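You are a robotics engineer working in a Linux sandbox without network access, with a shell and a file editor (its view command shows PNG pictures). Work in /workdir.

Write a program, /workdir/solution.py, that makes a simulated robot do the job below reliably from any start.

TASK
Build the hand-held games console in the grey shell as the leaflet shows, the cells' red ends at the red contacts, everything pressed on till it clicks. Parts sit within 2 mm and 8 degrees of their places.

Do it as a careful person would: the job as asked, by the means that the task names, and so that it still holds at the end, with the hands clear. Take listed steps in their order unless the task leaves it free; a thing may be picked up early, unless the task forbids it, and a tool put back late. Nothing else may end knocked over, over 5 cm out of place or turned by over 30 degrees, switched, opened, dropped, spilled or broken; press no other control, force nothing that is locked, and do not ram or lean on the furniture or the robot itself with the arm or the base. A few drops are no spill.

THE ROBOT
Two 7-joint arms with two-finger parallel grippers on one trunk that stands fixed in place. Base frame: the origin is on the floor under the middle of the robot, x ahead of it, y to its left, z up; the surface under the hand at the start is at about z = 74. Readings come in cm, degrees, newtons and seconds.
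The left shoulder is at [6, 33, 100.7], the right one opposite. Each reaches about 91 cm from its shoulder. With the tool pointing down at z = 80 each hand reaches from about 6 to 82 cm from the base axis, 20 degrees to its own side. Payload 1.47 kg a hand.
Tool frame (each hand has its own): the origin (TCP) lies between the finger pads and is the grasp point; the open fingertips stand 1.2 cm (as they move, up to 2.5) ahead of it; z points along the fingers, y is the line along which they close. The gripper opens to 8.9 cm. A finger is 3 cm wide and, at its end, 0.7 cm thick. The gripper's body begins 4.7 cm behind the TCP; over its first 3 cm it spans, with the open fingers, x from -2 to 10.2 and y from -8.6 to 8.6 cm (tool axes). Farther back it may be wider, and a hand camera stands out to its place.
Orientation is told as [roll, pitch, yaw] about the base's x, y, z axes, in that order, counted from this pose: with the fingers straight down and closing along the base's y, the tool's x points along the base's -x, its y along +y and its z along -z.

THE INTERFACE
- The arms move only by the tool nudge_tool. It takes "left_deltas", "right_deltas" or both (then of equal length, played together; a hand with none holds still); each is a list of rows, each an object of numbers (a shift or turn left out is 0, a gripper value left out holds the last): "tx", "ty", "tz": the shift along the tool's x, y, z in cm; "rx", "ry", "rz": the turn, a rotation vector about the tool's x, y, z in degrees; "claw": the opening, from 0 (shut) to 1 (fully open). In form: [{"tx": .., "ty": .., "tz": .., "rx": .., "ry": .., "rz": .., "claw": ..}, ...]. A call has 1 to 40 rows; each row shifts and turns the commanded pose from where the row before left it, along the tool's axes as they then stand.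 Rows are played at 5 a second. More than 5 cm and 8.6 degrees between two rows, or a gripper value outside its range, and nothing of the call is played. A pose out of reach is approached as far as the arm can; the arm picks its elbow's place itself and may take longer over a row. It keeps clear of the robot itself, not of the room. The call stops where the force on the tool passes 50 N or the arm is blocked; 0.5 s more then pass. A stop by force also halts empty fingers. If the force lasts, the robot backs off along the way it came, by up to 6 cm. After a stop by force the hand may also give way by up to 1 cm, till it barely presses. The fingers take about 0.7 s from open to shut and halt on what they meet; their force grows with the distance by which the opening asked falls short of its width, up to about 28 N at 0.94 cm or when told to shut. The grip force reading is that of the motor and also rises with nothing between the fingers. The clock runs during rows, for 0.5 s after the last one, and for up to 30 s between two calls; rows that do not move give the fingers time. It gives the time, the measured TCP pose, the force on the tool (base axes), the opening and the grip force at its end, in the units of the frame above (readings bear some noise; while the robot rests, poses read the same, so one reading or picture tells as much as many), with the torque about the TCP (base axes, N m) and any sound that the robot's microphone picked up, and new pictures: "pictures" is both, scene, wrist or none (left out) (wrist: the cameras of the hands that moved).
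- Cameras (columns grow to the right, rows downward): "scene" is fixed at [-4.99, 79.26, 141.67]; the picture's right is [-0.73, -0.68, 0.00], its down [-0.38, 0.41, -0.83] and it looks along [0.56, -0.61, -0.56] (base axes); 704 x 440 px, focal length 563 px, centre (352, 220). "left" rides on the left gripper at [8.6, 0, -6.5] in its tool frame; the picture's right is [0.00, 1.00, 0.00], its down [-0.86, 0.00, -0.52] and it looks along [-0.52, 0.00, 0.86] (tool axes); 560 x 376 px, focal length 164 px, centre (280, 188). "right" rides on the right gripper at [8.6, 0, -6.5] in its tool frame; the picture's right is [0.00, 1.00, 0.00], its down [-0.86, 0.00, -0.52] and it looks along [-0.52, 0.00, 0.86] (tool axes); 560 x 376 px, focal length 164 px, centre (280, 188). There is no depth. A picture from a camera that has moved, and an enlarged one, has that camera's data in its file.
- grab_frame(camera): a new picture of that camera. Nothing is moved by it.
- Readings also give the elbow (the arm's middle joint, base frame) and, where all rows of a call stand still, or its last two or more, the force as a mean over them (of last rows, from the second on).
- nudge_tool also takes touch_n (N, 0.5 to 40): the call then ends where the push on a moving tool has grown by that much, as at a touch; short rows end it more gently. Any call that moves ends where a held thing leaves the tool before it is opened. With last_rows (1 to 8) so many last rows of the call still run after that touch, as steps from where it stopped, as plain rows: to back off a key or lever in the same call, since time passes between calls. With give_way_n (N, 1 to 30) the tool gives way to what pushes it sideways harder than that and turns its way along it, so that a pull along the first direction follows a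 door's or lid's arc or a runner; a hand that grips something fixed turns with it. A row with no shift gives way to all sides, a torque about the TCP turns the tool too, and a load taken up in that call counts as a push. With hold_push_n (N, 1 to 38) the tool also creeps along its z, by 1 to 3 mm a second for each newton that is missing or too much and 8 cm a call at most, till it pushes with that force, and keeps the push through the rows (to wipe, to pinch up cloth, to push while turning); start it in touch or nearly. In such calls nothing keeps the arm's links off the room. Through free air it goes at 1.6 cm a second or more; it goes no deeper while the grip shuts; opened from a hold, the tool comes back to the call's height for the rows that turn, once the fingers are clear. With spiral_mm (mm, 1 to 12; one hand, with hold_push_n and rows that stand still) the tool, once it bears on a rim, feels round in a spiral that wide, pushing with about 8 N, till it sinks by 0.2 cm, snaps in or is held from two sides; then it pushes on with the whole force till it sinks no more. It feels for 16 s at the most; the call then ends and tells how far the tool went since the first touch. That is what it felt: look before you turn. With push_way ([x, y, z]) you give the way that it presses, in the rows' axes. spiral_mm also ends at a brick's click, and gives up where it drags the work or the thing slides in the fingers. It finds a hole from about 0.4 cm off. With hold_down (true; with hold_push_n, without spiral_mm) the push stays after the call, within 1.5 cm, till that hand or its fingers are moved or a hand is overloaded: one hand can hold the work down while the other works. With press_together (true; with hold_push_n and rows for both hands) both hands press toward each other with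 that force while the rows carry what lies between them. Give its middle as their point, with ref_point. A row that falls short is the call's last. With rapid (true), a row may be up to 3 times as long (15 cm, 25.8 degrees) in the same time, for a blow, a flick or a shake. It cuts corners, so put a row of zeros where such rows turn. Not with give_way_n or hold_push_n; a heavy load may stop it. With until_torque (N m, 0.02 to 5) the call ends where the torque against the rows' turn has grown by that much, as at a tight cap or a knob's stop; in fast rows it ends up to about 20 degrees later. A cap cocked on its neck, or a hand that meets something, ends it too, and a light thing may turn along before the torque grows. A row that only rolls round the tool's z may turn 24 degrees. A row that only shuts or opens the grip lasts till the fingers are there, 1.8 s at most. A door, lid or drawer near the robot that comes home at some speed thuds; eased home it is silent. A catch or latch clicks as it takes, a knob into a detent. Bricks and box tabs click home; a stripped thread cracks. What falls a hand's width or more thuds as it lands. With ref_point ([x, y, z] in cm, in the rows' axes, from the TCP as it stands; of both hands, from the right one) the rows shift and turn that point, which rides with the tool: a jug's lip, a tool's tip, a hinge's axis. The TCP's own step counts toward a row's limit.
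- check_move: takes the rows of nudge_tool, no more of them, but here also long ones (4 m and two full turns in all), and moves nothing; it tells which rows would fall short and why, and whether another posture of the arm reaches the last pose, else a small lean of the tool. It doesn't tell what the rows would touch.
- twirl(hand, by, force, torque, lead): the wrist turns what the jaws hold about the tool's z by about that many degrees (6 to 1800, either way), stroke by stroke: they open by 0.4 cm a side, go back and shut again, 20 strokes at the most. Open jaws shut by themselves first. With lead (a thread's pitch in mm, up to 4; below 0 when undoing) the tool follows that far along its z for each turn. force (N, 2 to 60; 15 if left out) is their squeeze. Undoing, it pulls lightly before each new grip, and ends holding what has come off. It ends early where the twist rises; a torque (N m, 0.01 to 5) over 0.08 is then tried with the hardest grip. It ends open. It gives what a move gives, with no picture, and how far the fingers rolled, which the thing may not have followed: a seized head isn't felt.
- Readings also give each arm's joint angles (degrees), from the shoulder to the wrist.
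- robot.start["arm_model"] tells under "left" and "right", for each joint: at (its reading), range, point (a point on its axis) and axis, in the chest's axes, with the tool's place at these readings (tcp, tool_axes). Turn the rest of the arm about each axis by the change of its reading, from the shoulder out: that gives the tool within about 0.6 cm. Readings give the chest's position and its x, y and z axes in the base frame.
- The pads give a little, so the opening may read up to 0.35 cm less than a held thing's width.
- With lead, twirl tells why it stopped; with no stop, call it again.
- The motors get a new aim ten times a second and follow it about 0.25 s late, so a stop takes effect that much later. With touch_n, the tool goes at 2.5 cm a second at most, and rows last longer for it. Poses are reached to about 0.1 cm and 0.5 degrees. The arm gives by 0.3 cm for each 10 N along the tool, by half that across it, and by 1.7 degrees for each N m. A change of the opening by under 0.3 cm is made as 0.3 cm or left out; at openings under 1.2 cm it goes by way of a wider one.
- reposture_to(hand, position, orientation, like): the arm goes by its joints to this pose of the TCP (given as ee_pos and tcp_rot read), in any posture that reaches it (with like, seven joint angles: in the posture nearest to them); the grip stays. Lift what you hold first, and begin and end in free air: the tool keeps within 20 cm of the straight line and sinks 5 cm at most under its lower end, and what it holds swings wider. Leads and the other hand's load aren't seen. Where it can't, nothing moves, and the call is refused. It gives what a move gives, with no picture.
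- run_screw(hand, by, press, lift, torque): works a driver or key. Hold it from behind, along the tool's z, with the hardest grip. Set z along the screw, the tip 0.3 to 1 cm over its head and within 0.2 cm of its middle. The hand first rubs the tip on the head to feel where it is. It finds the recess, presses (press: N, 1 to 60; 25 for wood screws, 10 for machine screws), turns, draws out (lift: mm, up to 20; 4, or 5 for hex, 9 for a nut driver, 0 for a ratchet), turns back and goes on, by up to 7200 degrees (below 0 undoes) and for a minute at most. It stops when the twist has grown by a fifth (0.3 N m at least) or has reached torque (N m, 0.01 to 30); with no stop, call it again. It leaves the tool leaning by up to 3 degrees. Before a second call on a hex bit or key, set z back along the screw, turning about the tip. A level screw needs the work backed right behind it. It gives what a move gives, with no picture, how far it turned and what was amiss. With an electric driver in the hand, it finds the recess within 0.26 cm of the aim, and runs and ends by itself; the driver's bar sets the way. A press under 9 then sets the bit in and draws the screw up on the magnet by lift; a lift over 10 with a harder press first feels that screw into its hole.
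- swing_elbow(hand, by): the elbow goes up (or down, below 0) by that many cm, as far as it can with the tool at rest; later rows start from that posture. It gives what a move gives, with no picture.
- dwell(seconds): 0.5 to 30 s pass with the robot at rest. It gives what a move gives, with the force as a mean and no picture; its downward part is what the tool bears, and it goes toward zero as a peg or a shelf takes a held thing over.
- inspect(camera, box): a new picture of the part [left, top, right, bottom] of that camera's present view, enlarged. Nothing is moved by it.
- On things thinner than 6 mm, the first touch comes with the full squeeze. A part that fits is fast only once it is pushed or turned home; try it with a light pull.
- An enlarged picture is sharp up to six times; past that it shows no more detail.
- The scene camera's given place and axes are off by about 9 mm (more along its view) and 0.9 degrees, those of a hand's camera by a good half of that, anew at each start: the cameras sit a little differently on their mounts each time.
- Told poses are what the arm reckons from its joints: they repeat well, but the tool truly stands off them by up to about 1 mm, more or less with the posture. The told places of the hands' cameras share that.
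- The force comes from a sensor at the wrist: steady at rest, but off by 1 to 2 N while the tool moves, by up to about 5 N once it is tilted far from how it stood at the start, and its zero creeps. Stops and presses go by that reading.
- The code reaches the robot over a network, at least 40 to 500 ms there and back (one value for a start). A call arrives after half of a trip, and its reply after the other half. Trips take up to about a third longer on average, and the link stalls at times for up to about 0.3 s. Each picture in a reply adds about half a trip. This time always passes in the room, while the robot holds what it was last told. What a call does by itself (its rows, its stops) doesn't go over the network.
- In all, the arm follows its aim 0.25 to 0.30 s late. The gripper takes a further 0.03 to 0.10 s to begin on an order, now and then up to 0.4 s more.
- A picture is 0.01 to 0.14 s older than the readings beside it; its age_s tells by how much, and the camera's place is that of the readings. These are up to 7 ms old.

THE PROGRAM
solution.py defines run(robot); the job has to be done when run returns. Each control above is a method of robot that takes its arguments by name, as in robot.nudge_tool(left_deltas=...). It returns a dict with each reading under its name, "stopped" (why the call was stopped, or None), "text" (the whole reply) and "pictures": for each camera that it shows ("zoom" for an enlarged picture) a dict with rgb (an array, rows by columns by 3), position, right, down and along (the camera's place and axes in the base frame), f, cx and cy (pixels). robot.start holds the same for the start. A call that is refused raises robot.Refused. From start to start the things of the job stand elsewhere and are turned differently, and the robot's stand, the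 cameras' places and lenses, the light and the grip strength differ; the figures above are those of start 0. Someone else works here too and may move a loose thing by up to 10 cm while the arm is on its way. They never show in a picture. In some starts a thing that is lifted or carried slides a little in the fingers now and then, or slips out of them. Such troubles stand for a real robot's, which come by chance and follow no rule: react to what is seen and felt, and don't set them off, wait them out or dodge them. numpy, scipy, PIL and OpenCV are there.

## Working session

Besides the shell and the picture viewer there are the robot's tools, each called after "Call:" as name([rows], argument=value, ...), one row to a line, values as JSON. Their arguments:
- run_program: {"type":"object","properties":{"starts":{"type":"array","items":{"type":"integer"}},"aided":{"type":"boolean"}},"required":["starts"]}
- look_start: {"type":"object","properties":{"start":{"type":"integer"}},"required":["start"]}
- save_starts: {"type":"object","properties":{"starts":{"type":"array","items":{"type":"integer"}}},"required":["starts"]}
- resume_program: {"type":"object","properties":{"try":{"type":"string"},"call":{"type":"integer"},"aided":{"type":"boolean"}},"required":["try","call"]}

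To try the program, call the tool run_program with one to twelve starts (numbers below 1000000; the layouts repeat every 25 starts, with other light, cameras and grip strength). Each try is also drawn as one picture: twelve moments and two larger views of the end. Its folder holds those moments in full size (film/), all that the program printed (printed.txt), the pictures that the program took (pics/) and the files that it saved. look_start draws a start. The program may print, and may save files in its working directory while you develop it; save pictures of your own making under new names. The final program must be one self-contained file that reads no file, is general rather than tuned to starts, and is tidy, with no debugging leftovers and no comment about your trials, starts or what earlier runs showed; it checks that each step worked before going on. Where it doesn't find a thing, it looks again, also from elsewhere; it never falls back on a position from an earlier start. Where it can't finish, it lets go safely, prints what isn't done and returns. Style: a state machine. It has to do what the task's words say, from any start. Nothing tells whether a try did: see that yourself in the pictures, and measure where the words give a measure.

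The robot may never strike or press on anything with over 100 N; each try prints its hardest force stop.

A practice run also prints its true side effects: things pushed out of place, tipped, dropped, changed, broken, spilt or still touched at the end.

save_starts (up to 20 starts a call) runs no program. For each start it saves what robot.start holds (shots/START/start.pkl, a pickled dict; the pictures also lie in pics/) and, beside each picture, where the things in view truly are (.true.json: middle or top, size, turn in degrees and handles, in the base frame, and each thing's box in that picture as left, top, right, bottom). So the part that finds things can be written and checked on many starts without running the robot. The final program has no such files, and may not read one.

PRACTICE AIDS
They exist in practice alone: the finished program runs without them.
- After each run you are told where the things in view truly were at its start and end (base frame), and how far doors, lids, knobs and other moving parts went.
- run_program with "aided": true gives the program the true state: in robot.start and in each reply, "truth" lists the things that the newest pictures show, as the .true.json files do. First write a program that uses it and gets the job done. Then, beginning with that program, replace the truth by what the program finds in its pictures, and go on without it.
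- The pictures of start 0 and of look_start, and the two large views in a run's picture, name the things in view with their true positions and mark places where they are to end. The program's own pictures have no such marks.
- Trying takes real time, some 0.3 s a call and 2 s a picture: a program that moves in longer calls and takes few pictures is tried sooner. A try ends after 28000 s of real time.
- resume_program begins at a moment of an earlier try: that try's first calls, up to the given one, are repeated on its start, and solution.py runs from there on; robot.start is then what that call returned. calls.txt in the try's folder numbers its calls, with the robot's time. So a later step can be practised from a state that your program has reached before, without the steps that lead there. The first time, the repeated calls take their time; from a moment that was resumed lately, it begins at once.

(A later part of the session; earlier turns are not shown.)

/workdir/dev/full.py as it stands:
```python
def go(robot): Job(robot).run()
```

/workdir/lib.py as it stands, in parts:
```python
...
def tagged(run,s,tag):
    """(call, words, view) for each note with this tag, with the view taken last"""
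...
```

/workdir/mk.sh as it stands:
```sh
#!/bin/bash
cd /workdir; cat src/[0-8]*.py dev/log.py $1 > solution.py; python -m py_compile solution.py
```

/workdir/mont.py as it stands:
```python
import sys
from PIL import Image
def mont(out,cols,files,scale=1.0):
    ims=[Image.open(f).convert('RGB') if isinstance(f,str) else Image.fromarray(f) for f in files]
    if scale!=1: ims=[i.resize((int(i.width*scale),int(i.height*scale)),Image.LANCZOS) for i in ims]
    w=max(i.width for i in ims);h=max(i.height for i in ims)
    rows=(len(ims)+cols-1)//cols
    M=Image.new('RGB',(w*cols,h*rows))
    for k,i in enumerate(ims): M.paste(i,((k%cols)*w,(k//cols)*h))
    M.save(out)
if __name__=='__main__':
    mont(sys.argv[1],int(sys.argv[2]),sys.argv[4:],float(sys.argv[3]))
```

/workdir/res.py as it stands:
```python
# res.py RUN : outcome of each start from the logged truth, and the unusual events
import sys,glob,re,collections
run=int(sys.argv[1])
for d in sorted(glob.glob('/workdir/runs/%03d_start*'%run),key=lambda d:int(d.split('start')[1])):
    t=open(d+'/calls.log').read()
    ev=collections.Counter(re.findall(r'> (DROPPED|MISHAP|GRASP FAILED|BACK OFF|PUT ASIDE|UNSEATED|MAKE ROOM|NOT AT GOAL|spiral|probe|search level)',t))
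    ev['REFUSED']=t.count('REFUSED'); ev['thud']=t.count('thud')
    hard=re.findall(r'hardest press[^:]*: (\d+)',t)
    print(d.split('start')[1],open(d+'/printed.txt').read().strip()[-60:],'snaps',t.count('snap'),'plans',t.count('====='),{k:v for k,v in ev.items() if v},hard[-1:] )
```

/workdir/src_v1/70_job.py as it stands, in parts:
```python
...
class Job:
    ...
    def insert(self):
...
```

View /workdir/v/red.png

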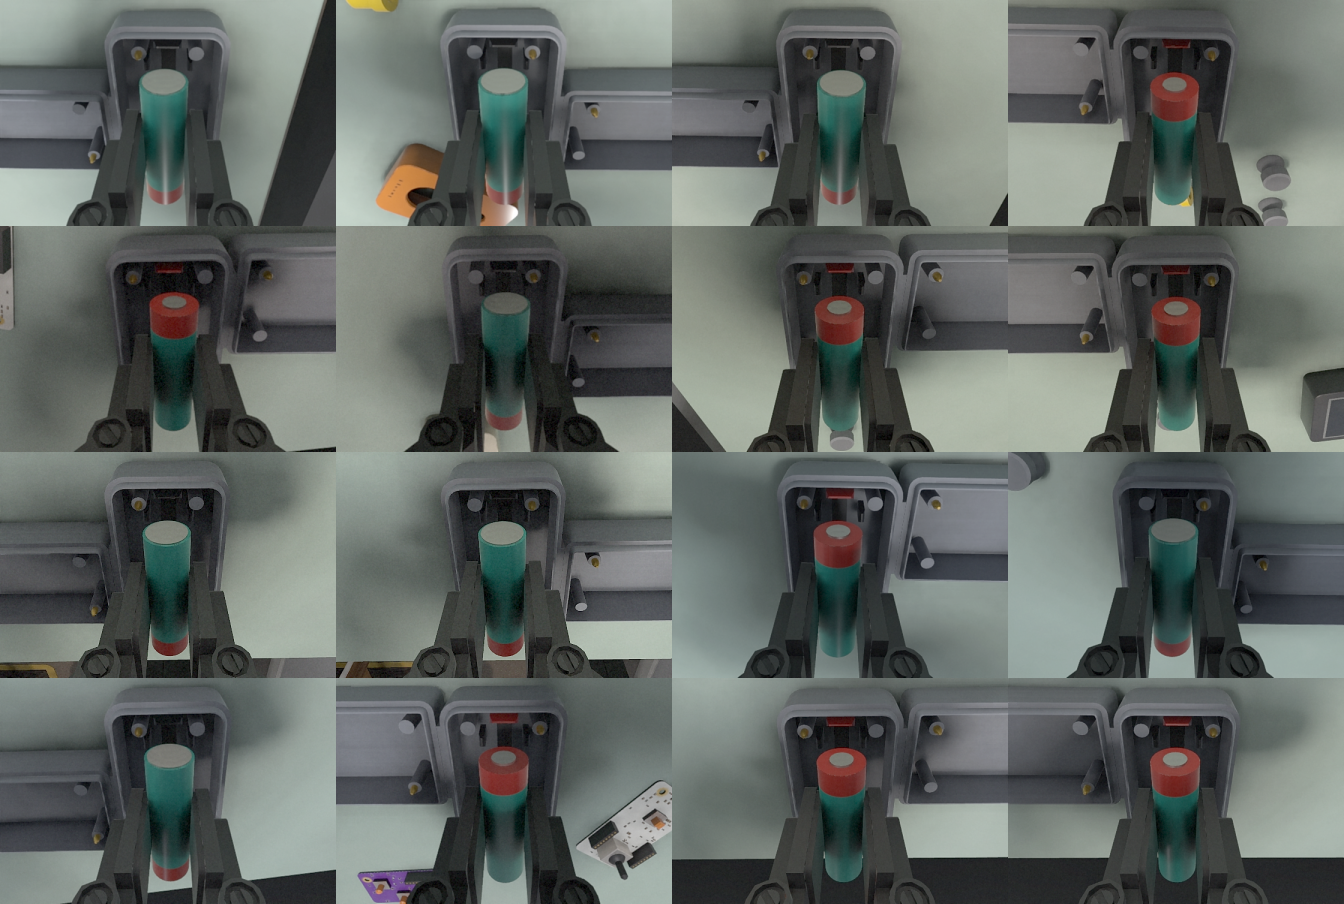

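View /workdir/v/leaf.png

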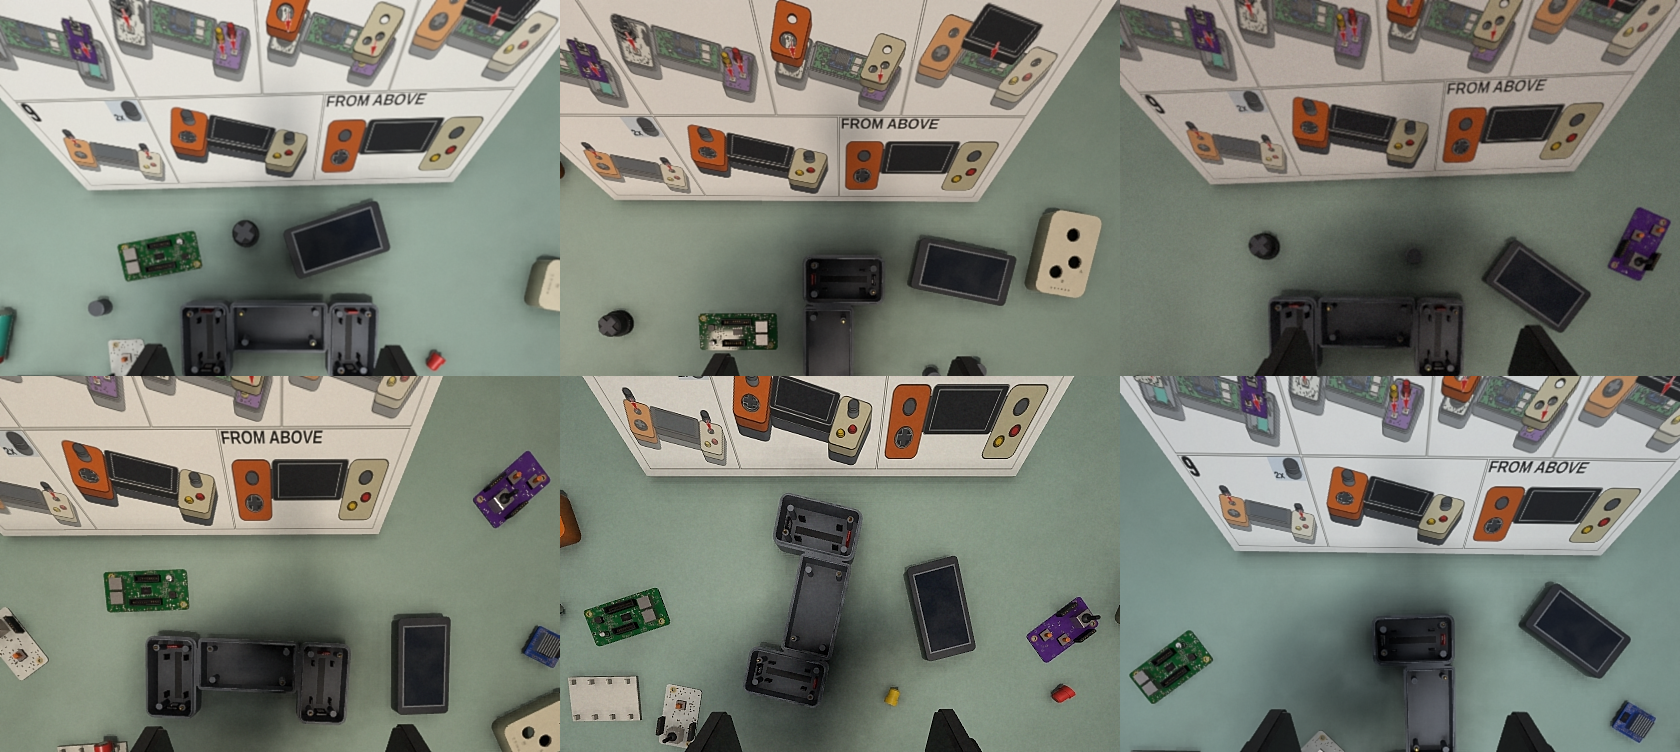

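```bash
cd /workdir && cat > dev/t_scr.py <<'E'
import sys; sys.path.insert(0,'/workdir')
from lib import *
ims=[]
for s in [37,38,41,42,50,53]:
    n,w,v=[x for x in tagged(22,s,'relocate') if x[1][0]=='screen'][-1]
    ims.append((255*(v.rgb/255)**0.5).astype('u1'))
mont('v/scr.png',3,ims,1.0)
E
python dev/t_scr.py; ls start0/pics shots | head -20; ls v | tr '\n' ' '
```

```text
shots:
0
1
10
11
2
3
4
5
6
7
8
9

start0/pics:
000_left.json
000_left.png
000_right.json
000_right.png
000_scene.json
a.png a.txt b.png b.txt c.png leaf.png pad.png red.png scr.png 
```

View /workdir/v/scr.png

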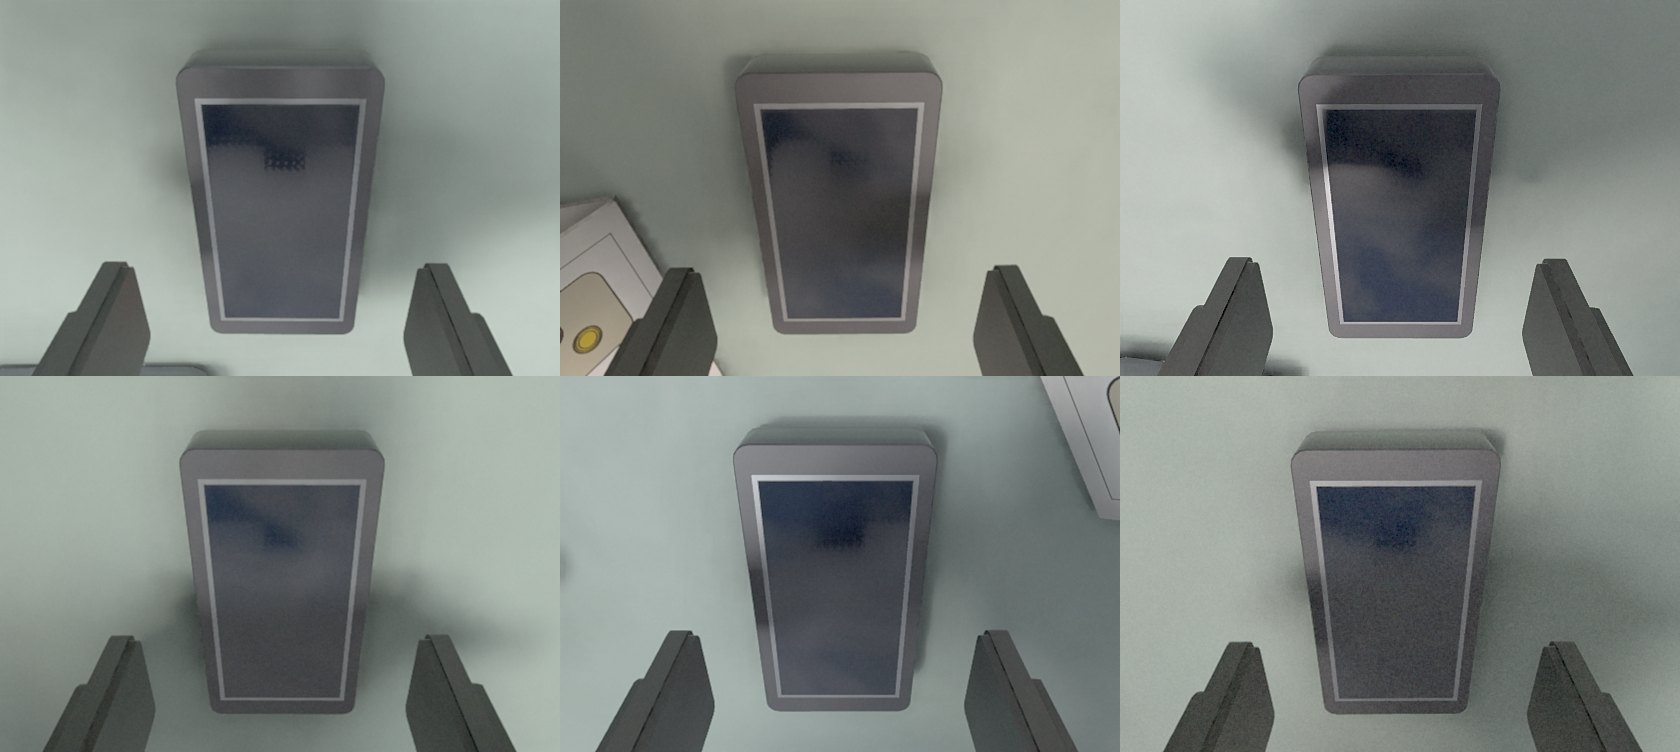

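```bash
cd /workdir && ./mk.sh dev/full.py
```

```text
(no output)
```

Call:
run_program(starts=[55,57,58,62,63,64,65,66,67,76,79,81])

```text
start 55: the program ran to its end; ended at 734 s after 411 calls; force stops 0; side effects: none; picture: runs/023_start55/film.png
truly, at the start (base frame, cm): grey console shell middle [55.6, 14.8, 75.4], turned 172.0 degrees; green main board middle [64.0, 30.0, 74.4], turned -75.0 degrees; white key board middle [59.1, -1.3, 75.3], turned -155.0 degrees; purple key board middle [50.8, -26.5, 75.3], turned 171.0 degrees; teal lithium cell middle [38.6, 38.5, 74.9], turned 78.0 degrees; teal lithium cell middle [37.4, 28.5, 74.9], turned -77.0 degrees; blue computer module middle [42.5, 1.3, 74.7], turned -121.0 degrees; black direction pad middle [48.8, 28.5, 74.9], turned -58.0 degrees; red button middle [65.8, -8.2, 74.7], turned -25.0 degrees; yellow button middle [69.7, -9.5, 74.7], turned -156.0 degrees; orange grip cover middle [69.7, 50.4, 75.0], turned 18.0 degrees; cream grip cover middle [47.4, -9.8, 75.0], turned 163.0 degrees; black screen cover middle [70.2, 0.5, 75.0], turned -78.0 degrees; grey thumb cap middle [67.6, 39.6, 74.8], turned 15.0 degrees; grey thumb cap middle [59.5, -34.0, 74.8], turned -130.0 degrees
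truly, at the end (base frame, cm): grey console shell middle [46.8, 12.3, 75.4], turned 178.0 degrees; green main board middle [46.7, 10.6, 76.7], turned 178.0 degrees; white key board middle [55.3, 12.0, 77.6], turned 178.0 degrees; purple key board middle [38.3, 12.5, 77.6], turned 178.0 degrees; teal lithium cell middle [38.3, 12.5, 75.2], turned 178.0 degrees; teal lithium cell middle [55.3, 12.0, 75.2], turned 178.0 degrees; blue computer module middle [46.7, 10.6, 77.2], turned 178.0 degrees; black direction pad middle [55.3, 13.6, 77.7], turned -92.0 degrees; red button middle [37.4, 13.2, 77.7], turned 3.0 degrees; yellow button middle [39.3, 14.6, 77.7], turned -14.0 degrees; orange grip cover middle [55.3, 12.0, 77.3], turned 178.0 degrees; cream grip cover middle [38.3, 12.5, 77.3], turned 178.0 degrees; black screen cover middle [46.8, 10.6, 77.3], turned -2.0 degrees; grey thumb cap middle [55.2, 9.8, 79.1], turned -17.0 degrees; grey thumb cap middle [38.2, 10.3, 79.1], turned -147.0 degrees; cream cell rest middle [53.8, 37.0, 74.5], turned -90.0 degrees
The console is built.

start 57: the program ran to its end; ended at 658 s after 432 calls; force stops 0; side effects: none; picture: runs/023_start57/film.png
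truly, at the start (base frame, cm): grey console shell middle [50.0, 5.3, 75.4], turned 149.0 degrees; green main board middle [73.4, 20.2, 74.4], turned -65.0 degrees; white key board middle [62.4, 23.2, 75.3], turned 13.0 degrees; purple key board middle [84.0, -18.8, 75.3], turned 143.0 degrees; teal lithium cell middle [34.1, 38.2, 74.9], turned 104.0 degrees; teal lithium cell middle [50.0, 23.0, 74.9], turned 35.0 degrees; blue computer module middle [50.9, -21.8, 74.7], turned -21.0 degrees; black direction pad middle [75.9, 46.7, 74.9], turned -166.0 degrees; red button middle [47.1, -15.8, 74.7], turned 146.0 degrees; yellow button middle [66.2, 3.8, 74.7], turned 137.0 degrees; orange grip cover middle [63.7, 38.1, 75.0], turned -25.0 degrees; cream grip cover middle [68.5, -18.1, 75.0], turned 27.0 degrees; black screen cover middle [72.9, -3.5, 75.0], turned -95.0 degrees; grey thumb cap middle [53.5, 34.2, 74.8], turned 164.0 degrees; grey thumb cap middle [60.8, -9.6, 74.8], turned -163.0 degrees; cream cell rest middle [53.8, 42.0, 74.5], turned -90.0 degrees
truly, at the end (base frame, cm): grey console shell middle [42.3, 4.2, 75.4], turned 170.0 degrees; green main board middle [42.0, 2.5, 76.7], turned 170.0 degrees; white key board middle [50.7, 2.7, 77.6], turned 170.0 degrees; purple key board middle [33.9, 5.6, 77.6], turned 170.0 degrees; teal lithium cell middle [34.0, 5.6, 75.2], turned 171.0 degrees; teal lithium cell middle [50.7, 2.8, 75.2], turned 170.0 degrees; blue computer module middle [42.0, 2.5, 77.2], turned 170.0 degrees; black direction pad middle [50.9, 4.3, 77.7], turned 171.0 degrees; red button middle [33.2, 6.5, 77.7], turned 61.0 degrees; yellow button middle [35.2, 7.6, 77.7], turned -5.0 degrees; orange grip cover middle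 [50.7, 2.8, 77.3], turned 171.0 degrees; cream grip cover middle [33.9, 5.6, 77.3], turned 170.0 degrees; black screen cover middle [42.0, 2.5, 77.3], turned -10.0 degrees; grey thumb cap middle [33.6, 3.5, 79.1], turned 170.0 degrees; grey thumb cap middle [50.3, 0.5, 79.1], turned -142.0 degrees; cream cell rest middle [53.8, 42.0, 74.5], turned -90.0 degrees
The console is built.

start 58: the program ran to its end; ended at 733 s after 431 calls; force stops 0; side effects: none; picture: runs/023_start58/film.png
truly, at the start (base frame, cm): grey console shell middle [61.2, 6.6, 75.4], turned -89.0 degrees; green main board middle [66.6, 25.5, 74.4], turned -51.0 degrees; white key board middle [73.5, 7.4, 75.3], turned -15.0 degrees; purple key board middle [44.9, -10.7, 75.3], turned -138.0 degrees; teal lithium cell middle [58.2, 42.3, 75.3], turned -90.0 degrees; teal lithium cell middle [53.5, 27.1, 74.9], turned 146.0 degrees; blue computer module middle [66.8, -10.3, 74.7], turned 160.0 degrees; black direction pad middle [39.6, 25.6, 74.9], turned -94.0 degrees; red button middle [47.4, 8.7, 74.7], turned -146.0 degrees; yellow button middle [52.8, 15.7, 74.7], turned -127.0 degrees; orange grip cover middle [84.1, 39.8, 75.0], turned -48.0 degrees; cream grip cover middle [63.6, -27.2, 75.0], turned 135.0 degrees; black screen cover middle [47.2, -27.8, 75.0], turned -141.0 degrees; grey thumb cap middle [73.2, -5.3, 74.8], turned -7.0 degrees; grey thumb cap middle [80.8, -17.4, 74.8], turned -68.0 degrees; cream cell rest middle [58.2, 40.1, 74.5], turned -90.0 degrees
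truly, at the end (base frame, cm): grey console shell middle [43.8, 1.0, 75.4], turned -12.0 degrees; green main board middle [44.2, 2.6, 76.7], turned -12.0 degrees; white key board middle [35.4, 2.6, 77.6], turned -12.0 degrees; purple key board middle [52.1, -0.8, 77.6], turned -12.0 degrees; teal lithium cell middle [52.1, -0.8, 75.2], turned -12.0 degrees; teal lithium cell middle [35.5, 2.7, 75.2], turned -11.0 degrees; blue computer module middle [44.2, 2.6, 77.2], turned -12.0 degrees; black direction pad middle [35.1, 1.1, 77.7], turned -102.0 degrees; red button middle [52.8, -1.7, 77.7], turned 33.0 degrees; yellow button middle [50.8, -2.7, 77.7], turned 31.0 degrees; orange grip cover middle [35.5, 2.7, 77.3], turned -12.0 degrees; cream grip cover middle [52.1, -0.8, 77.3], turned -12.0 degrees; black screen cover middle [44.1, 2.6, 77.3], turned 168.0 degrees; grey thumb cap middle [35.9, 4.8, 79.1], turned 86.0 degrees; grey thumb cap middle [52.5, 1.4, 79.1], turned -80.0 degrees; cream cell rest middle [58.2, 40.1, 74.5], turned -90.0 degrees
The console is built.

start 62: the program ran to its end; ended at 703 s after 394 calls; force stops 0; side effects: none; picture: runs/023_start62/film.png
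truly, at the start (base frame, cm): grey console shell middle [61.8, 8.0, 75.4], turned -90.0 degrees; green main board middle [71.6, 22.3, 74.4], turned 100.0 degrees; white key board middle [57.5, 26.9, 75.3], turned 92.0 degrees; purple key board middle [30.1, -6.4, 75.3], turned 142.0 degrees; teal lithium cell middle [61.8, 42.2, 74.9], turned 73.0 degrees; teal lithium cell middle [47.8, 48.1, 74.9], turned -160.0 degrees; blue computer module middle [54.1, -17.8, 74.7], turned -52.0 degrees; black direction pad middle [74.3, 11.9, 74.9], turned -124.0 degrees; red button middle [58.9, -11.0, 74.7], turned 149.0 degrees; yellow button middle [50.7, 2.7, 74.7], turned 0.0 degrees; orange grip cover middle [48.5, 17.3, 75.0], turned 57.0 degrees; cream grip cover middle [67.9, -26.4, 75.0], turned 172.0 degrees; black screen cover middle [73.4, 1.5, 75.0], turned 108.0 degrees; grey thumb cap middle [65.5, 29.5, 74.8], turned 32.0 degrees; grey thumb cap middle [41.3, 0.5, 74.8], turned 53.0 degrees; cream cell rest middle [53.8, 37.0, 74.5], turned -90.0 degrees
truly, at the end (base frame, cm): grey console shell middle [37.3, 7.3, 75.4], turned 1.0 degrees; green main board middle [37.3, 9.0, 76.7], turned 0.0 degrees; white key board middle [28.8, 7.2, 77.6], turned 1.0 degrees; purple key board middle [45.8, 7.4, 77.6], turned 1.0 degrees; teal lithium cell middle [28.8, 7.2, 75.2], turned 0.0 degrees; teal lithium cell middle [45.8, 7.4, 75.2], turned 0.0 degrees; blue computer module middle [37.3, 9.0, 77.2], turned 0.0 degrees; black direction pad middle [28.8, 5.6, 77.7], turned -179.0 degrees; red button middle [46.7, 6.7, 77.7], turned 110.0 degrees; yellow button middle [44.9, 5.3, 77.7], turned 135.0 degrees; orange grip cover middle [28.8, 7.2, 77.3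], turned 0.0 degrees; cream grip cover middle [45.8, 7.4, 77.3], turned 0.0 degrees; black screen cover middle [37.3, 9.0, 77.3], turned -180.0 degrees; grey thumb cap middle [28.8, 9.4, 79.1], turned -12.0 degrees; grey thumb cap middle [45.8, 9.6, 79.1], turned 98.0 degrees; cream cell rest middle [53.8, 37.0, 74.5], turned -90.0 degrees
The console is built.

start 63: the program ran to its end; ended at 706 s after 440 calls; force stops 0; side effects: none; picture: runs/023_start63/film.png
truly, at the start (base frame, cm): grey console shell middle [61.1, 7.7, 75.4], turned 0.0 degrees; green main board middle [62.9, 20.6, 74.4], turned -89.0 degrees; white key board middle [52.3, 20.5, 75.3], turned 87.0 degrees; purple key board middle [53.7, -30.4, 75.3], turned -77.0 degrees; teal lithium cell middle [53.3, 31.8, 75.3], turned -82.0 degrees; teal lithium cell middle [30.2, 25.1, 74.9], turned 90.0 degrees; blue computer module middle [43.9, 24.6, 74.7], turned 161.0 degrees; black direction pad middle [63.8, 35.1, 74.9], turned -45.0 degrees; red button middle [62.1, -33.9, 74.7], turned -90.0 degrees; yellow button middle [51.1, -6.1, 74.7], turned -158.0 degrees; orange grip cover middle [84.3, 44.7, 75.0], turned 114.0 degrees; cream grip cover middle [72.8, -17.3, 75.0], turned -99.0 degrees; black screen cover middle [70.7, -5.7, 75.0], turned -101.0 degrees; grey thumb cap middle [57.8, -3.2, 74.8], turned 91.0 degrees; grey thumb cap middle [59.0, -8.3, 74.8], turned 168.0 degrees; cream cell rest middle [53.7, 29.6, 74.5], turned -82.0 degrees
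truly, at the end (base frame, cm): grey console shell middle [43.1, 3.3, 75.4], turned 1.0 degrees; green main board middle [43.1, 5.0, 76.7], turned 1.0 degrees; white key board middle [34.6, 3.0, 77.6], turned 1.0 degrees; purple key board middle [51.5, 3.4, 77.6], turned 1.0 degrees; teal lithium cell middle [51.6, 3.5, 75.2], turned 2.0 degrees; teal lithium cell middle [34.6, 3.1, 75.2], turned 1.0 degrees; blue computer module middle [43.1, 5.0, 77.2], turned 1.0 degrees; black direction pad middle [34.6, 1.4, 77.7], turned -89.0 degrees; red button middle [52.4, 2.8, 77.7], turned 113.0 degrees; yellow button middle [50.7, 1.3, 77.7], turned 55.0 degrees; orange grip cover middle [34.6, 3.1, 77.3], turned 1.0 degrees; cream grip cover middle [51.6, 3.5, 77.3], turned 1.0 degrees; black screen cover middle [43.0, 5.0, 77.3], turned 1.0 degrees; grey thumb cap middle [51.5, 5.6, 79.1], turned 92.0 degrees; grey thumb cap middle [34.5, 5.2, 79.1], turned -176.0 degrees; cream cell rest middle [53.7, 29.6, 74.5], turned -82.0 degrees
The console is built.

start 64: the program ran to its end; ended at 755 s after 397 calls; force stops 0; side effects: none; picture: runs/023_start64/film.png
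truly, at the start (base frame, cm): grey console shell middle [61.8, 12.7, 75.4], turned -92.0 degrees; green main board middle [51.8, 21.0, 74.4], turned -85.0 degrees; white key board middle [40.5, 22.9, 75.3], turned -116.0 degrees; purple key board middle [72.3, -19.5, 75.3], turned 66.0 degrees; teal lithium cell middle [42.0, 42.6, 74.9], turned 62.0 degrees; teal lithium cell middle [51.9, 37.0, 75.3], turned -106.0 degrees; blue computer module middle [51.5, 9.5, 74.7], turned -137.0 degrees; black direction pad middle [72.4, 24.8, 74.9], turned -135.0 degrees; red button middle [52.9, 0.9, 74.7], turned -15.0 degrees; yellow button middle [45.8, 11.0, 74.7], turned -66.0 degrees; orange grip cover middle [72.4, 54.9, 75.0], turned 107.0 degrees; cream grip cover middle [45.1, -8.7, 75.0], turned -95.0 degrees; black screen cover middle [67.5, -7.0, 75.0], turned 55.0 degrees; grey thumb cap middle [52.5, 31.1, 74.8], turned 28.0 degrees; grey thumb cap middle [71.2, 7.1, 74.8], turned 43.0 degrees; cream cell rest middle [52.5, 39.2, 74.5], turned -106.0 degrees
truly, at the end (base frame, cm): grey console shell middle [34.6, 4.3, 75.4], turned -99.0 degrees; green main board middle [36.3, 4.0, 76.7], turned -99.0 degrees; white key board middle [36.0, 12.7, 77.6], turned -99.0 degrees; purple key board middle [33.3, -4.0, 77.6], turned -100.0 degrees; teal lithium cell middle [33.3, -4.1, 75.2], turned -100.0 degrees; teal lithium cell middle [36.0, 12.7, 75.2], turned -99.0 degrees; blue computer module middle [36.3, 4.0, 77.2], turned -99.0 degrees; black direction pad middle [34.4, 13.0, 77.7], turned 172.0 degrees; red button middle [32.4, -4.8, 77.7], turned -4.0 degrees; yellow button middle [31.3, -2.8, 77.7], turned -116.0 degrees; orange grip cover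 middle [36.0, 12.7, 77.3], turned -99.0 degrees; cream grip cover middle [33.3, -4.1, 77.3], turned -99.0 degrees; black screen cover middle [36.3, 4.1, 77.3], turned 80.0 degrees; grey thumb cap middle [38.2, 12.4, 79.1], turned -56.0 degrees; grey thumb cap middle [35.4, -4.4, 79.1], turned 18.0 degrees; cream cell rest middle [52.5, 39.1, 74.5], turned -106.0 degrees
The console is built.

start 65: the program ran to its end; ended at 773 s after 475 calls; force stops 0; side effects: none; picture: runs/023_start65/film.png
truly, at the start (base frame, cm): grey console shell middle [64.7, 13.1, 75.4], turned -87.0 degrees; green main board middle [82.1, 34.6, 74.4], turned -50.0 degrees; white key board middle [66.3, 47.3, 75.3], turned 127.0 degrees; purple key board middle [52.8, 6.4, 75.3], turned 55.0 degrees; teal lithium cell middle [63.7, 36.3, 75.3], turned -124.0 degrees; teal lithium cell middle [44.0, 37.4, 74.9], turned 147.0 degrees; blue computer module middle [39.1, 0.6, 74.7], turned 3.0 degrees; black direction pad middle [73.9, 12.7, 74.9], turned -151.0 degrees; red button middle [74.1, 5.3, 74.7], turned -33.0 degrees; yellow button middle [47.5, -12.7, 74.7], turned 145.0 degrees; orange grip cover middle [76.2, 50.7, 75.0], turned 169.0 degrees; cream grip cover middle [53.6, -4.6, 75.0], turned -9.0 degrees; black screen cover middle [68.8, -15.3, 75.0], turned -77.0 degrees; grey thumb cap middle [53.0, 36.2, 74.8], turned -14.0 degrees; grey thumb cap middle [46.9, 15.2, 74.8], turned -17.0 degrees; cream cell rest middle [62.4, 34.5, 74.5], turned -124.0 degrees
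truly, at the end (base frame, cm): grey console shell middle [29.6, 3.6, 75.4], turned -90.0 degrees; green main board middle [31.3, 3.5, 76.7], turned -90.0 degrees; white key board middle [29.5, 12.1, 77.6], turned -90.0 degrees; purple key board middle [29.5, -4.9, 77.6], turned -90.0 degrees; teal lithium cell middle [29.5, 12.1, 75.2], turned -90.0 degrees; teal lithium cell middle [29.6, -4.9, 75.2], turned -89.0 degrees; blue computer module middle [31.3, 3.5, 77.2], turned -90.0 degrees; black direction pad middle [27.9, 12.1, 77.7], turned -90.0 degrees; red button middle [28.8, -5.8, 77.7], turned -15.0 degrees; yellow button middle [27.4, -4.0, 77.7], turned -118.0 degrees; orange grip cover middle [29.5, 12.1, 77.3], turned -89.0 degrees; cream grip cover middle [29.6, -4.9, 77.3], turned -90.0 degrees; black screen cover middle [31.3, 3.6, 77.3], turned -90.0 degrees; grey thumb cap middle [31.7, -4.9, 79.1], turned -74.0 degrees; grey thumb cap middle [31.7, 12.1, 79.1], turned -32.0 degrees; cream cell rest middle [62.4, 34.5, 74.5], turned -124.0 degrees
The console is built.

start 66: the program ran to its end; ended at 715 s after 427 calls; force stops 0; side effects: none; picture: runs/023_start66/film.png
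truly, at the start (base frame, cm): grey console shell middle [66.4, 11.6, 75.4], turned -93.0 degrees; green main board middle [76.7, 23.4, 74.4], turned 92.0 degrees; white key board middle [70.5, 39.5, 75.3], turned -55.0 degrees; purple key board middle [87.6, -18.1, 75.3], turned 42.0 degrees; teal lithium cell middle [60.9, 48.2, 74.9], turned -96.0 degrees; teal lithium cell middle [55.7, 28.7, 75.3], turned -86.0 degrees; blue computer module middle [70.0, -23.1, 74.7], turned 64.0 degrees; black direction pad middle [48.7, 19.1, 74.9], turned -57.0 degrees; red button middle [54.8, 10.5, 74.7], turned 20.0 degrees; yellow button middle [47.9, 12.8, 74.7], turned -75.0 degrees; orange grip cover middle [37.7, 22.6, 75.0], turned -161.0 degrees; cream grip cover middle [60.3, -22.9, 75.0], turned -153.0 degrees; black screen cover middle [67.9, -8.2, 75.0], turned 2.0 degrees; grey thumb cap middle [52.4, -7.2, 74.8], turned 107.0 degrees; grey thumb cap middle [35.8, -6.9, 74.8], turned -2.0 degrees; cream cell rest middle [55.5, 30.9, 74.5], turned -86.0 degrees
truly, at the end (base frame, cm): grey console shell middle [46.9, 2.5, 75.4], turned -7.0 degrees; green main board middle [47.0, 4.2, 76.7], turned -7.0 degrees; white key board middle [38.4, 3.5, 77.6], turned -7.0 degrees; purple key board middle [55.3, 1.4, 77.6], turned -7.0 degrees; teal lithium cell middle [55.3, 1.4, 75.2], turned -7.0 degrees; teal lithium cell middle [38.4, 3.6, 75.2], turned -7.0 degrees; blue computer module middle [47.0, 4.2, 77.2], turned -7.0 degrees; black direction pad middle [38.2, 1.9, 77.7], turned -97.0 degrees; red button middle [56.1, 0.6, 77.7], turned -79.0 degrees; yellow button middle [54.1, -0.6, 77.7], turned -99.0 degrees; orange grip cover middle [38.4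, 3.6, 77.3], turned -7.0 degrees; cream grip cover middle [55.3, 1.4, 77.3], turned -7.0 degrees; black screen cover middle [47.1, 4.2, 77.3], turned -7.0 degrees; grey thumb cap middle [55.5, 3.6, 79.1], turned 129.0 degrees; grey thumb cap middle [38.7, 5.7, 79.1], turned 5.0 degrees; cream cell rest middle [55.5, 30.8, 74.5], turned -86.0 degrees
The console is built.

start 67: the program ran to its end; ended at 970 s after 531 calls; force stops 0; side effects: none; picture: runs/023_start67/film.png
truly, at the start (base frame, cm): grey console shell middle [74.7, 11.9, 75.4], turned 166.0 degrees; green main board middle [73.8, 33.4, 74.4], turned -74.0 degrees; white key board middle [61.3, 27.9, 75.3], turned 78.0 degrees; purple key board middle [71.4, -19.5, 75.3], turned -143.0 degrees; teal lithium cell middle [53.7, 45.0, 74.9], turned -141.0 degrees; teal lithium cell middle [73.6, 44.0, 74.9], turned 29.0 degrees; blue computer module middle [54.0, -3.8, 74.7], turned -63.0 degrees; black direction pad middle [63.2, 49.9, 74.9], turned 176.0 degrees; red button middle [63.6, -19.4, 74.7], turned 129.0 degrees; yellow button middle [63.7, 1.3, 74.7], turned -23.0 degrees; orange grip cover middle [84.4, 42.9, 75.0], turned 14.0 degrees; cream grip cover middle [75.7, -29.8, 75.0], turned -112.0 degrees; black screen cover middle [74.0, -4.1, 75.0], turned -166.0 degrees; grey thumb cap middle [48.7, 22.1, 74.8], turned -42.0 degrees; grey thumb cap middle [51.7, 5.3, 74.8], turned -164.0 degrees; cream cell rest middle [63.8, 37.0, 74.5], turned -90.0 degrees
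truly, at the end (base frame, cm): grey console shell middle [43.0, 4.0, 75.4], turned 89.0 degrees; green main board middle [41.3, 4.0, 76.7], turned 89.0 degrees; white key board middle [42.9, -4.5, 77.6], turned 89.0 degrees; purple key board middle [43.2, 12.5, 77.6], turned 89.0 degrees; teal lithium cell middle [42.9, -4.6, 75.2], turned 89.0 degrees; teal lithium cell middle [43.2, 12.4, 75.2], turned 90.0 degrees; blue computer module middle [41.3, 4.0, 77.2], turned 89.0 degrees; black direction pad middle [44.5, -4.6, 77.7], turned 88.0 degrees; red button middle [43.9, 13.4, 77.7], turned 11.0 degrees; yellow button middle [45.3, 11.6, 77.7], turned -28.0 degrees; orange grip cover middle [42.9, -4.5, 77.3], turned 89.0 degrees; cream grip cover middle [43.2, 12.4, 77.3], turned 89.0 degrees; black screen cover middle [41.3, 4.0, 77.3], turned -91.0 degrees; grey thumb cap middle [41.0, 12.5, 79.1], turned -57.0 degrees; grey thumb cap middle [40.7, -4.5, 79.1], turned -165.0 degrees; cream cell rest middle [63.8, 37.0, 74.5], turned -90.0 degrees
The console is built.

start 76: the program ran to its end; ended at 712 s after 456 calls; force stops 0; side effects: none; picture: runs/023_start76/film.png
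truly, at the start (base frame, cm): grey console shell middle [65.2, 4.7, 75.4], turned -91.0 degrees; green main board middle [84.1, 43.2, 74.4], turned 137.0 degrees; white key board middle [62.6, 36.0, 75.3], turned 132.0 degrees; purple key board middle [53.7, -4.5, 75.3], turned -93.0 degrees; teal lithium cell middle [55.7, 25.7, 75.3], turned -108.0 degrees; teal lithium cell middle [49.0, 38.3, 74.9], turned -76.0 degrees; blue computer module middle [61.3, -30.1, 74.7], turned -40.0 degrees; black direction pad middle [56.8, 7.6, 74.9], turned -165.0 degrees; red button middle [46.8, -1.6, 74.7], turned -151.0 degrees; yellow button middle [51.4, 9.7, 74.7], turned -101.0 degrees; orange grip cover middle [62.0, 53.2, 75.0], turned -20.0 degrees; cream grip cover middle [64.9, -19.3, 75.0], turned 38.0 degrees; black screen cover middle [50.8, -26.8, 75.0], turned 128.0 degrees; grey thumb cap middle [43.0, 28.6, 74.8], turned 36.0 degrees; grey thumb cap middle [71.4, -32.3, 74.8], turned -29.0 degrees; cream cell rest middle [55.0, 23.6, 74.5], turned -108.0 degrees
truly, at the end (base frame, cm): grey console shell middle [38.5, 3.1, 75.4], turned -98.0 degrees; white key board middle [39.7, 11.5, 77.6], turned -98.0 degrees; purple key board middle [37.3, -5.4, 77.6], turned -98.0 degrees; teal lithium cell middle [37.3, -5.3, 75.2], turned -99.0 degrees; teal lithium cell middle [39.7, 11.5, 75.2], turned -97.0 degrees; blue computer module middle [40.2, 2.8, 77.2], turned -98.0 degrees; black direction pad middle [38.1, 11.7, 77.7], turned 172.0 degrees; red button middle [36.5, -6.2, 77.7], turned -151.0 degrees; yellow button middle [35.4, -4.2, 77.7], turned 19.0 degrees; orange grip cover middle [39.7, 11.5, 77.3], turned -97.0 degrees; cream grip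 cover middle [37.3, -5.3, 77.3], turned -98.0 degrees; black screen cover middle [40.2, 2.8, 77.3], turned 82.0 degrees; grey thumb cap middle [41.9, 11.2, 79.1], turned 13.0 degrees; grey thumb cap middle [39.5, -5.7, 79.1], turned 8.0 degrees; cream cell rest middle [55.0, 23.6, 74.5], turned -108.0 degrees; blue processor module middle [54.8, 77.0, 74.8], turned -97.0 degrees
The console is built.

start 79: the program ran to its end; ended at 832 s after 508 calls; force stops 0; side effects: none; picture: runs/023_start79/film.png
truly, at the start (base frame, cm): grey console shell middle [66.8, 13.0, 75.4], turned -90.0 degrees; green main board middle [52.9, 21.8, 74.4], turned 11.0 degrees; white key board middle [77.9, 24.1, 75.3], turned 2.0 degrees; purple key board middle [57.6, -19.3, 75.3], turned 171.0 degrees; teal lithium cell middle [50.6, 47.5, 74.9], turned 70.0 degrees; teal lithium cell middle [47.3, 30.6, 74.9], turned 176.0 degrees; blue computer module middle [51.1, -3.8, 74.7], turned -12.0 degrees; black direction pad middle [57.5, 29.4, 74.9], turned -7.0 degrees; red button middle [65.6, -3.0, 74.7], turned -178.0 degrees; yellow button middle [72.4, -22.2, 74.7], turned 172.0 degrees; orange grip cover middle [81.4, 45.8, 75.0], turned -42.0 degrees; cream grip cover middle [72.4, -12.5, 75.0], turned -60.0 degrees; black screen cover middle [78.1, 1.8, 75.0], turned -91.0 degrees; grey thumb cap middle [59.7, 11.7, 74.8], turned 179.0 degrees; grey thumb cap middle [61.7, -26.3, 74.8], turned 2.0 degrees; cream cell rest middle [58.8, 42.0, 74.5], turned -90.0 degrees
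truly, at the end (base frame, cm): grey console shell middle [42.0, 5.6, 75.4], turned 10.0 degrees; green main board middle [41.7, 7.3, 76.7], turned 10.0 degrees; white key board middle [33.7, 4.2, 77.6], turned 10.0 degrees; purple key board middle [50.4, 7.1, 77.6], turned 10.0 degrees; teal lithium cell middle [33.6, 4.1, 75.2], turned 10.0 degrees; teal lithium cell middle [50.4, 7.1, 75.2], turned 9.0 degrees; blue computer module middle [41.7, 7.3, 77.2], turned 10.0 degrees; black direction pad middle [33.9, 2.6, 77.7], turned -80.0 degrees; red button middle [51.4, 6.6, 77.7], turned 32.0 degrees; yellow button middle [49.9, 4.9, 77.7], turned 103.0 degrees; orange grip cover middle [33.6, 4.1, 77.3], turned 10.0 degrees; cream grip cover middle [50.4, 7.1, 77.3], turned 10.0 degrees; black screen cover middle [41.7, 7.3, 77.3], turned 10.0 degrees; grey thumb cap middle [33.3, 6.3, 79.1], turned 158.0 degrees; grey thumb cap middle [50.0, 9.2, 79.1], turned 42.0 degrees; cream cell rest middle [58.8, 42.0, 74.5], turned -90.0 degrees
The console is built.

start 81: the program ran to its end; ended at 751 s after 474 calls; force stops 0; side effects: none; picture: runs/023_start81/film.png
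truly, at the start (base frame, cm): grey console shell middle [65.6, 14.1, 75.4], turned -86.0 degrees; green main board middle [77.0, 17.8, 74.4], turned 102.0 degrees; white key board middle [50.3, 20.1, 75.3], turned -14.0 degrees; purple key board middle [61.3, -6.7, 75.3], turned -67.0 degrees; teal lithium cell middle [41.7, 47.5, 74.9], turned -142.0 degrees; teal lithium cell middle [50.7, 27.6, 74.9], turned -102.0 degrees; blue computer module middle [78.0, 3.9, 74.7], turned 28.0 degrees; black direction pad middle [72.5, 32.8, 74.9], turned -65.0 degrees; red button middle [47.2, 2.2, 74.7], turned -23.0 degrees; yellow button middle [56.2, -0.1, 74.7], turned -167.0 degrees; orange grip cover middle [82.4, 44.2, 75.0], turned -53.0 degrees; cream grip cover middle [82.8, -14.0, 75.0], turned 105.0 degrees; black screen cover middle [66.9, -31.7, 75.0], turned 115.0 degrees; grey thumb cap middle [77.5, 34.2, 74.8], turned -58.0 degrees; grey thumb cap middle [60.2, -21.7, 74.8], turned 59.0 degrees; cream cell rest middle [58.8, 42.0, 74.5], turned -90.0 degrees
truly, at the end (base frame, cm): grey console shell middle [38.8, 4.2, 75.4], turned -88.0 degrees; green main board middle [40.5, 4.3, 76.7], turned -88.0 degrees; white key board middle [38.4, 12.7, 77.6], turned -88.0 degrees; purple key board middle [39.0, -4.2, 77.6], turned -88.0 degrees; teal lithium cell middle [38.5, 12.7, 75.2], turned -88.0 degrees; teal lithium cell middle [39.1, -4.3, 75.2], turned -88.0 degrees; blue computer module middle [40.5, 4.3, 77.2], turned -88.0 degrees; black direction pad middle [36.8, 12.6, 77.7], turned -88.0 degrees; red button middle [38.4, -5.2, 77.7], turned -103.0 degrees; yellow button middle [36.9, -3.4, 77.7], turned 16.0 degrees; orange grip cover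 middle [38.5, 12.7, 77.3], turned -87.0 degrees; cream grip cover middle [39.1, -4.3, 77.3], turned -88.0 degrees; black screen cover middle [40.5, 4.3, 77.3], turned 92.0 degrees; grey thumb cap middle [41.2, -4.2, 79.1], turned -11.0 degrees; grey thumb cap middle [40.6, 12.7, 79.1], turned 106.0 degrees; cream cell rest middle [58.8, 42.0, 74.5], turned -90.0 degrees
The console is built.
```

```bash
cd /workdir && python res.py 23 && ls runs/023_start76 && grep -E "===== main" -A60 runs/023_start76/calls.log | grep -E "^   > (after|push 2)" | head -2; for s in 55 57 58 62 63 64 65 66 67 76 79 81; do grep -E "thud|DROPPED|MISHAP|UNSEATED|FAILED|NOT AT|BACK OFF|MAKE ROOM" runs/023_start$s/calls.log | sed -e 's/ .*heard/ heard/' | cut -c1-90 | tr '\n' ';' | sed "s/^/$s /"; echo; done
```

```text
55 The console is built. snaps 11 plans 20 {'probe': 3} []
57 The console is built. snaps 11 plans 21 {'probe': 2, 'search level': 2, 'DROPPED': 1} []
58 The console is built. snaps 11 plans 21 {} []
62 The console is built. snaps 11 plans 18 {'probe': 1} []
63 The console is built. snaps 11 plans 23 {'DROPPED': 1, 'search level': 1, 'PUT ASIDE': 1} []
64 The console is built. snaps 11 plans 20 {'search level': 1, 'PUT ASIDE': 1} []
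65 The console is built. snaps 11 plans 23 {'DROPPED': 2, 'search level': 3, 'thud': 2} []
66 The console is built. snaps 11 plans 20 {'PUT ASIDE': 1} []
67 The console is built. snaps 11 plans 29 {'GRASP FAILED': 1, 'search level': 2, 'PUT ASIDE': 6} []
76 The console is built. snaps 11 plans 22 {'DROPPED': 2, 'search level': 4, 'probe': 6} []
79 The console is built. snaps 11 plans 22 {'probe': 14, 'spiral': 2, 'BACK OFF': 2, 'PUT ASIDE': 1} []
81 The console is built. snaps 11 plans 24 {'probe': 6} []
calls.log
calls.txt
film
film.png
log.pkl
pics
printed.txt
solution.py
states.pkl
   > push 2 [0.04 0.08 -0.01 | 0.1 0.1 -0.1]
   > after 0.66 476 [0.04 -0.02 0.00 | -0.0 0.0 0.4]

57    > DROPPED pad;


63    > DROPPED cell;

65    > DROPPED purple;#191 heard: thud rt2.0;#332 heard: thud | stopped (left hand): the held thing left the tool; the commanded pose i;   > DROPPED pad;

67    > GRASP FAILED 0.0 [-0.06 0.02 -0.02 | 0.0 0.3 -0.2];
76    > DROPPED cell;   > DROPPED cell;
79    > BACK OFF;   > BACK OFF;
```

```bash
cd /workdir && awk '/=====/{t=$0} /BACK OFF/{print t}' runs/023_start79/calls.log; n=$(grep -n "BACK OFF" runs/023_start79/calls.log | head -1 | cut -d: -f1); sed -n "$((n-62)),$((n+125))p" runs/023_start79/calls.log | grep "^   >" | grep -v "push 6" | cut -c1-140; echo; grep -E "^   > (=====|PUT|GRASP|search |held)" runs/023_start67/calls.log | grep -B2 -A1 -E "PUT|GRASP" | cut -c1-120
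```

```text
   > ===== cream grip cover seat right 1.1
   > ===== cream grip cover seat right 1.1
   > push 2 [0.08 -0.07 0.02 | -0.6 0.0 -0.1]
   > choose at 337
   > ===== cream grip cover seat right 1.1
   > relocate cream [('u', 0.9, 0.75), ('u', 0.66, 0.62), ('u', 0.89, 0.75), ('u', 0.9, 0.75)] [0.02 -0.11 0.00 | -0.0 -0.0 -0.2]
   > weight cream 0.1
   > held cream 0.57 208 [0.08 -0.01 0.02 | -0.0 0.7 0.3]
   > shell 0.56 1177 [0.01 0.10 0.00 | -0.0 0.0 0.2]
   > held cream 0.64 207 [-0.01 0.01 0.02 | -0.0 -0.0 -0.0]
   > shell 0.57 992 [0.02 -0.05 0.00 | -0.0 0.0 -0.1]
   > touch [-0.01 0.11 0.36 | -0.1 0.4 0.1]
   > probe [-0.06 0.19 0.37 | -0.1 -0.2 0.1]
   > probe [0.06 -0.02 0.36 | -0.3 -0.0 -0.0]
   > probe [-0.18 -0.07 0.35 | -0.0 -0.0 0.1]
   > probe [0.11 0.08 0.75 | -0.4 0.2 0.1]
   > probe [-0.19 0.06 0.35 | 0.1 -0.1 -0.2]
   > probe [-0.01 -0.17 0.71 | -0.4 0.2 -0.0]
   > spiral [-0.23 -0.14 0.32 | -0.1 -0.2 -0.6]
   > BACK OFF
   > held cream 0.66 208 [-0.02 0.01 0.01 | -0.0 -0.0 -0.4]
   > shell 0.55 1122 [-0.63 -0.22 0.00 | -0.0 0.0 0.0]
   > held cream 0.72 208 [-0.01 -0.01 0.01 | -0.0 -0.1 0.3]
   > shell 0.57 1018 [-0.02 -0.03 0.00 | -0.0 0.0 0.1]
   > touch [-0.02 0.03 0.32 | -0.1 -0.1 0.2]
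   > probe [-0.01 0.19 0.31 | -0.1 -0.0 0.2]
   > probe [0.13 -0.04 0.32 | -0.2 0.1 -0.3]
   > probe [-0.11 -0.06 0.31 | -0.2 0.1 -0.3]
   > probe [0.10 0.12 0.31 | -0.1 0.1 -0.1]
   > probe [-0.14 0.14 0.30 | 0.0 0.1 -0.0]
   > probe [0.02 -0.11 0.32 | 0.0 0.1 -0.0]
   > spiral [-0.26 0.06 0.30 | -0.1 -0.3 -0.8]
   > BACK OFF
   > PUT ASIDE [56.00 -6.00 74.00 | 0.0 0.0 0.0]
   > set down at 0.21825589468170392
   > choose at 407
   > ===== cream grip cover seat right 0.6
   > relocate cream [('u', 0.86, 0.62), ('u', 0.61, 0.48), ('u', 0.86, 0.62), ('u', 0.86, 0.62)] [0.03 -0.04 0.00 | 0.0 -0.0 0.1]
   > weight cream 0.4
   > held cream 0.64 207 [-0.08 0.01 -0.02 | -0.0 -0.8 0.0]
   > shell 0.6 1071 [-0.59 0.02 0.00 | -0.0 0.0 0.2]
   > held cream 0.59 207 [0.01 -0.00 -0.01 | -0.0 -0.2 -0.1]
   > shell 0.59 836 [0.01 -0.01 0.00 | 0.0 0.0 -0.1]
   > touch [0.06 -0.00 0.18 | -0.1 -0.1 -0.1]
   > push 14 [0.14 0.05 0.11 | 0.2 -0.1 0.0]
   > push 24 [0.32 0.18 0.01 | 0.5 -0.1 0.1]
   > push 2 [0.18 0.05 0.02 | 0.4 -0.1 -0.2]
   > choose at 428
   > ===== screen cover stage left 5.2
   > relocate screen [('u', 0.86, 0.64), ('u', 0.86, 0.64), ('u', 0.86, 0.64)] [-0.15 -0.00 -0.00 | 0.0 -0.0 0.1]
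   > weight screen 1.3
   > set down at 0.10265326709499334
   > choose at 445
   > ===== screen cover seat left 0.5
   > relocate screen [('u', 0.86, 0.64), ('u', 0.86, 0.65), ('u', 0.86, 0.65)] [0.08 0.10 -0.00 | -0.0 0.0 -179.7]
   > weight screen 1.0

   > held cell 0.7 137 [-0.01 -0.01 0.00 | -0.0 0.2 -0.1]
   > ===== main board seat left 0.7
   > GRASP FAILED 0.0 [-0.06 0.02 -0.02 | 0.0 0.3 -0.2]
   > ===== main board seat left 0.9
--
   > held module 0.61 144 [-0.21 0.01 -0.00 | 0.0 0.5 0.1]
   > held module 0.7 147 [0.12 -0.00 -0.00 | -0.0 -1.1 0.0]
   > PUT ASIDE [54.00 -2.00 74.00 | 0.0 0.0 90.0]
   > ===== computer module seat right 0.6
   > held module 0.42 159 [-0.43 0.13 -0.00 | 0.0 -1.0 0.2]
   > PUT ASIDE [54.00 -2.00 74.00 | 0.0 0.0 90.0]
   > ===== computer module seat right 0.6
   > held module 0.48 152 [-0.44 0.13 -0.00 | 0.0 -1.5 0.1]
   > PUT ASIDE [54.00 -2.00 74.00 | 0.0 0.0 90.0]
   > ===== computer module seat right 0.6
   > held module 0.57 162 [-0.47 -0.05 -0.00 | 0.0 -1.3 -0.5]
   > PUT ASIDE [54.00 -2.00 74.00 | 0.0 0.0 90.0]
   > ===== computer module seat right 0.6
   > held module 0.56 141 [-0.47 -0.04 -0.00 | 0.0 -0.8 -0.1]
   > PUT ASIDE [54.00 -2.00 74.00 | 0.0 0.0 90.0]
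   > ===== computer module seat right 0.6
--
   > ===== red button seat right 1.3
   > held red 0.73 79 [0.12 -0.01 0.00 | -0.0 -0.2 -0.0]
   > PUT ASIDE [52.00 12.00 74.00 | 0.0 0.0 180.0]
   > ===== red button seat left 1.0
```

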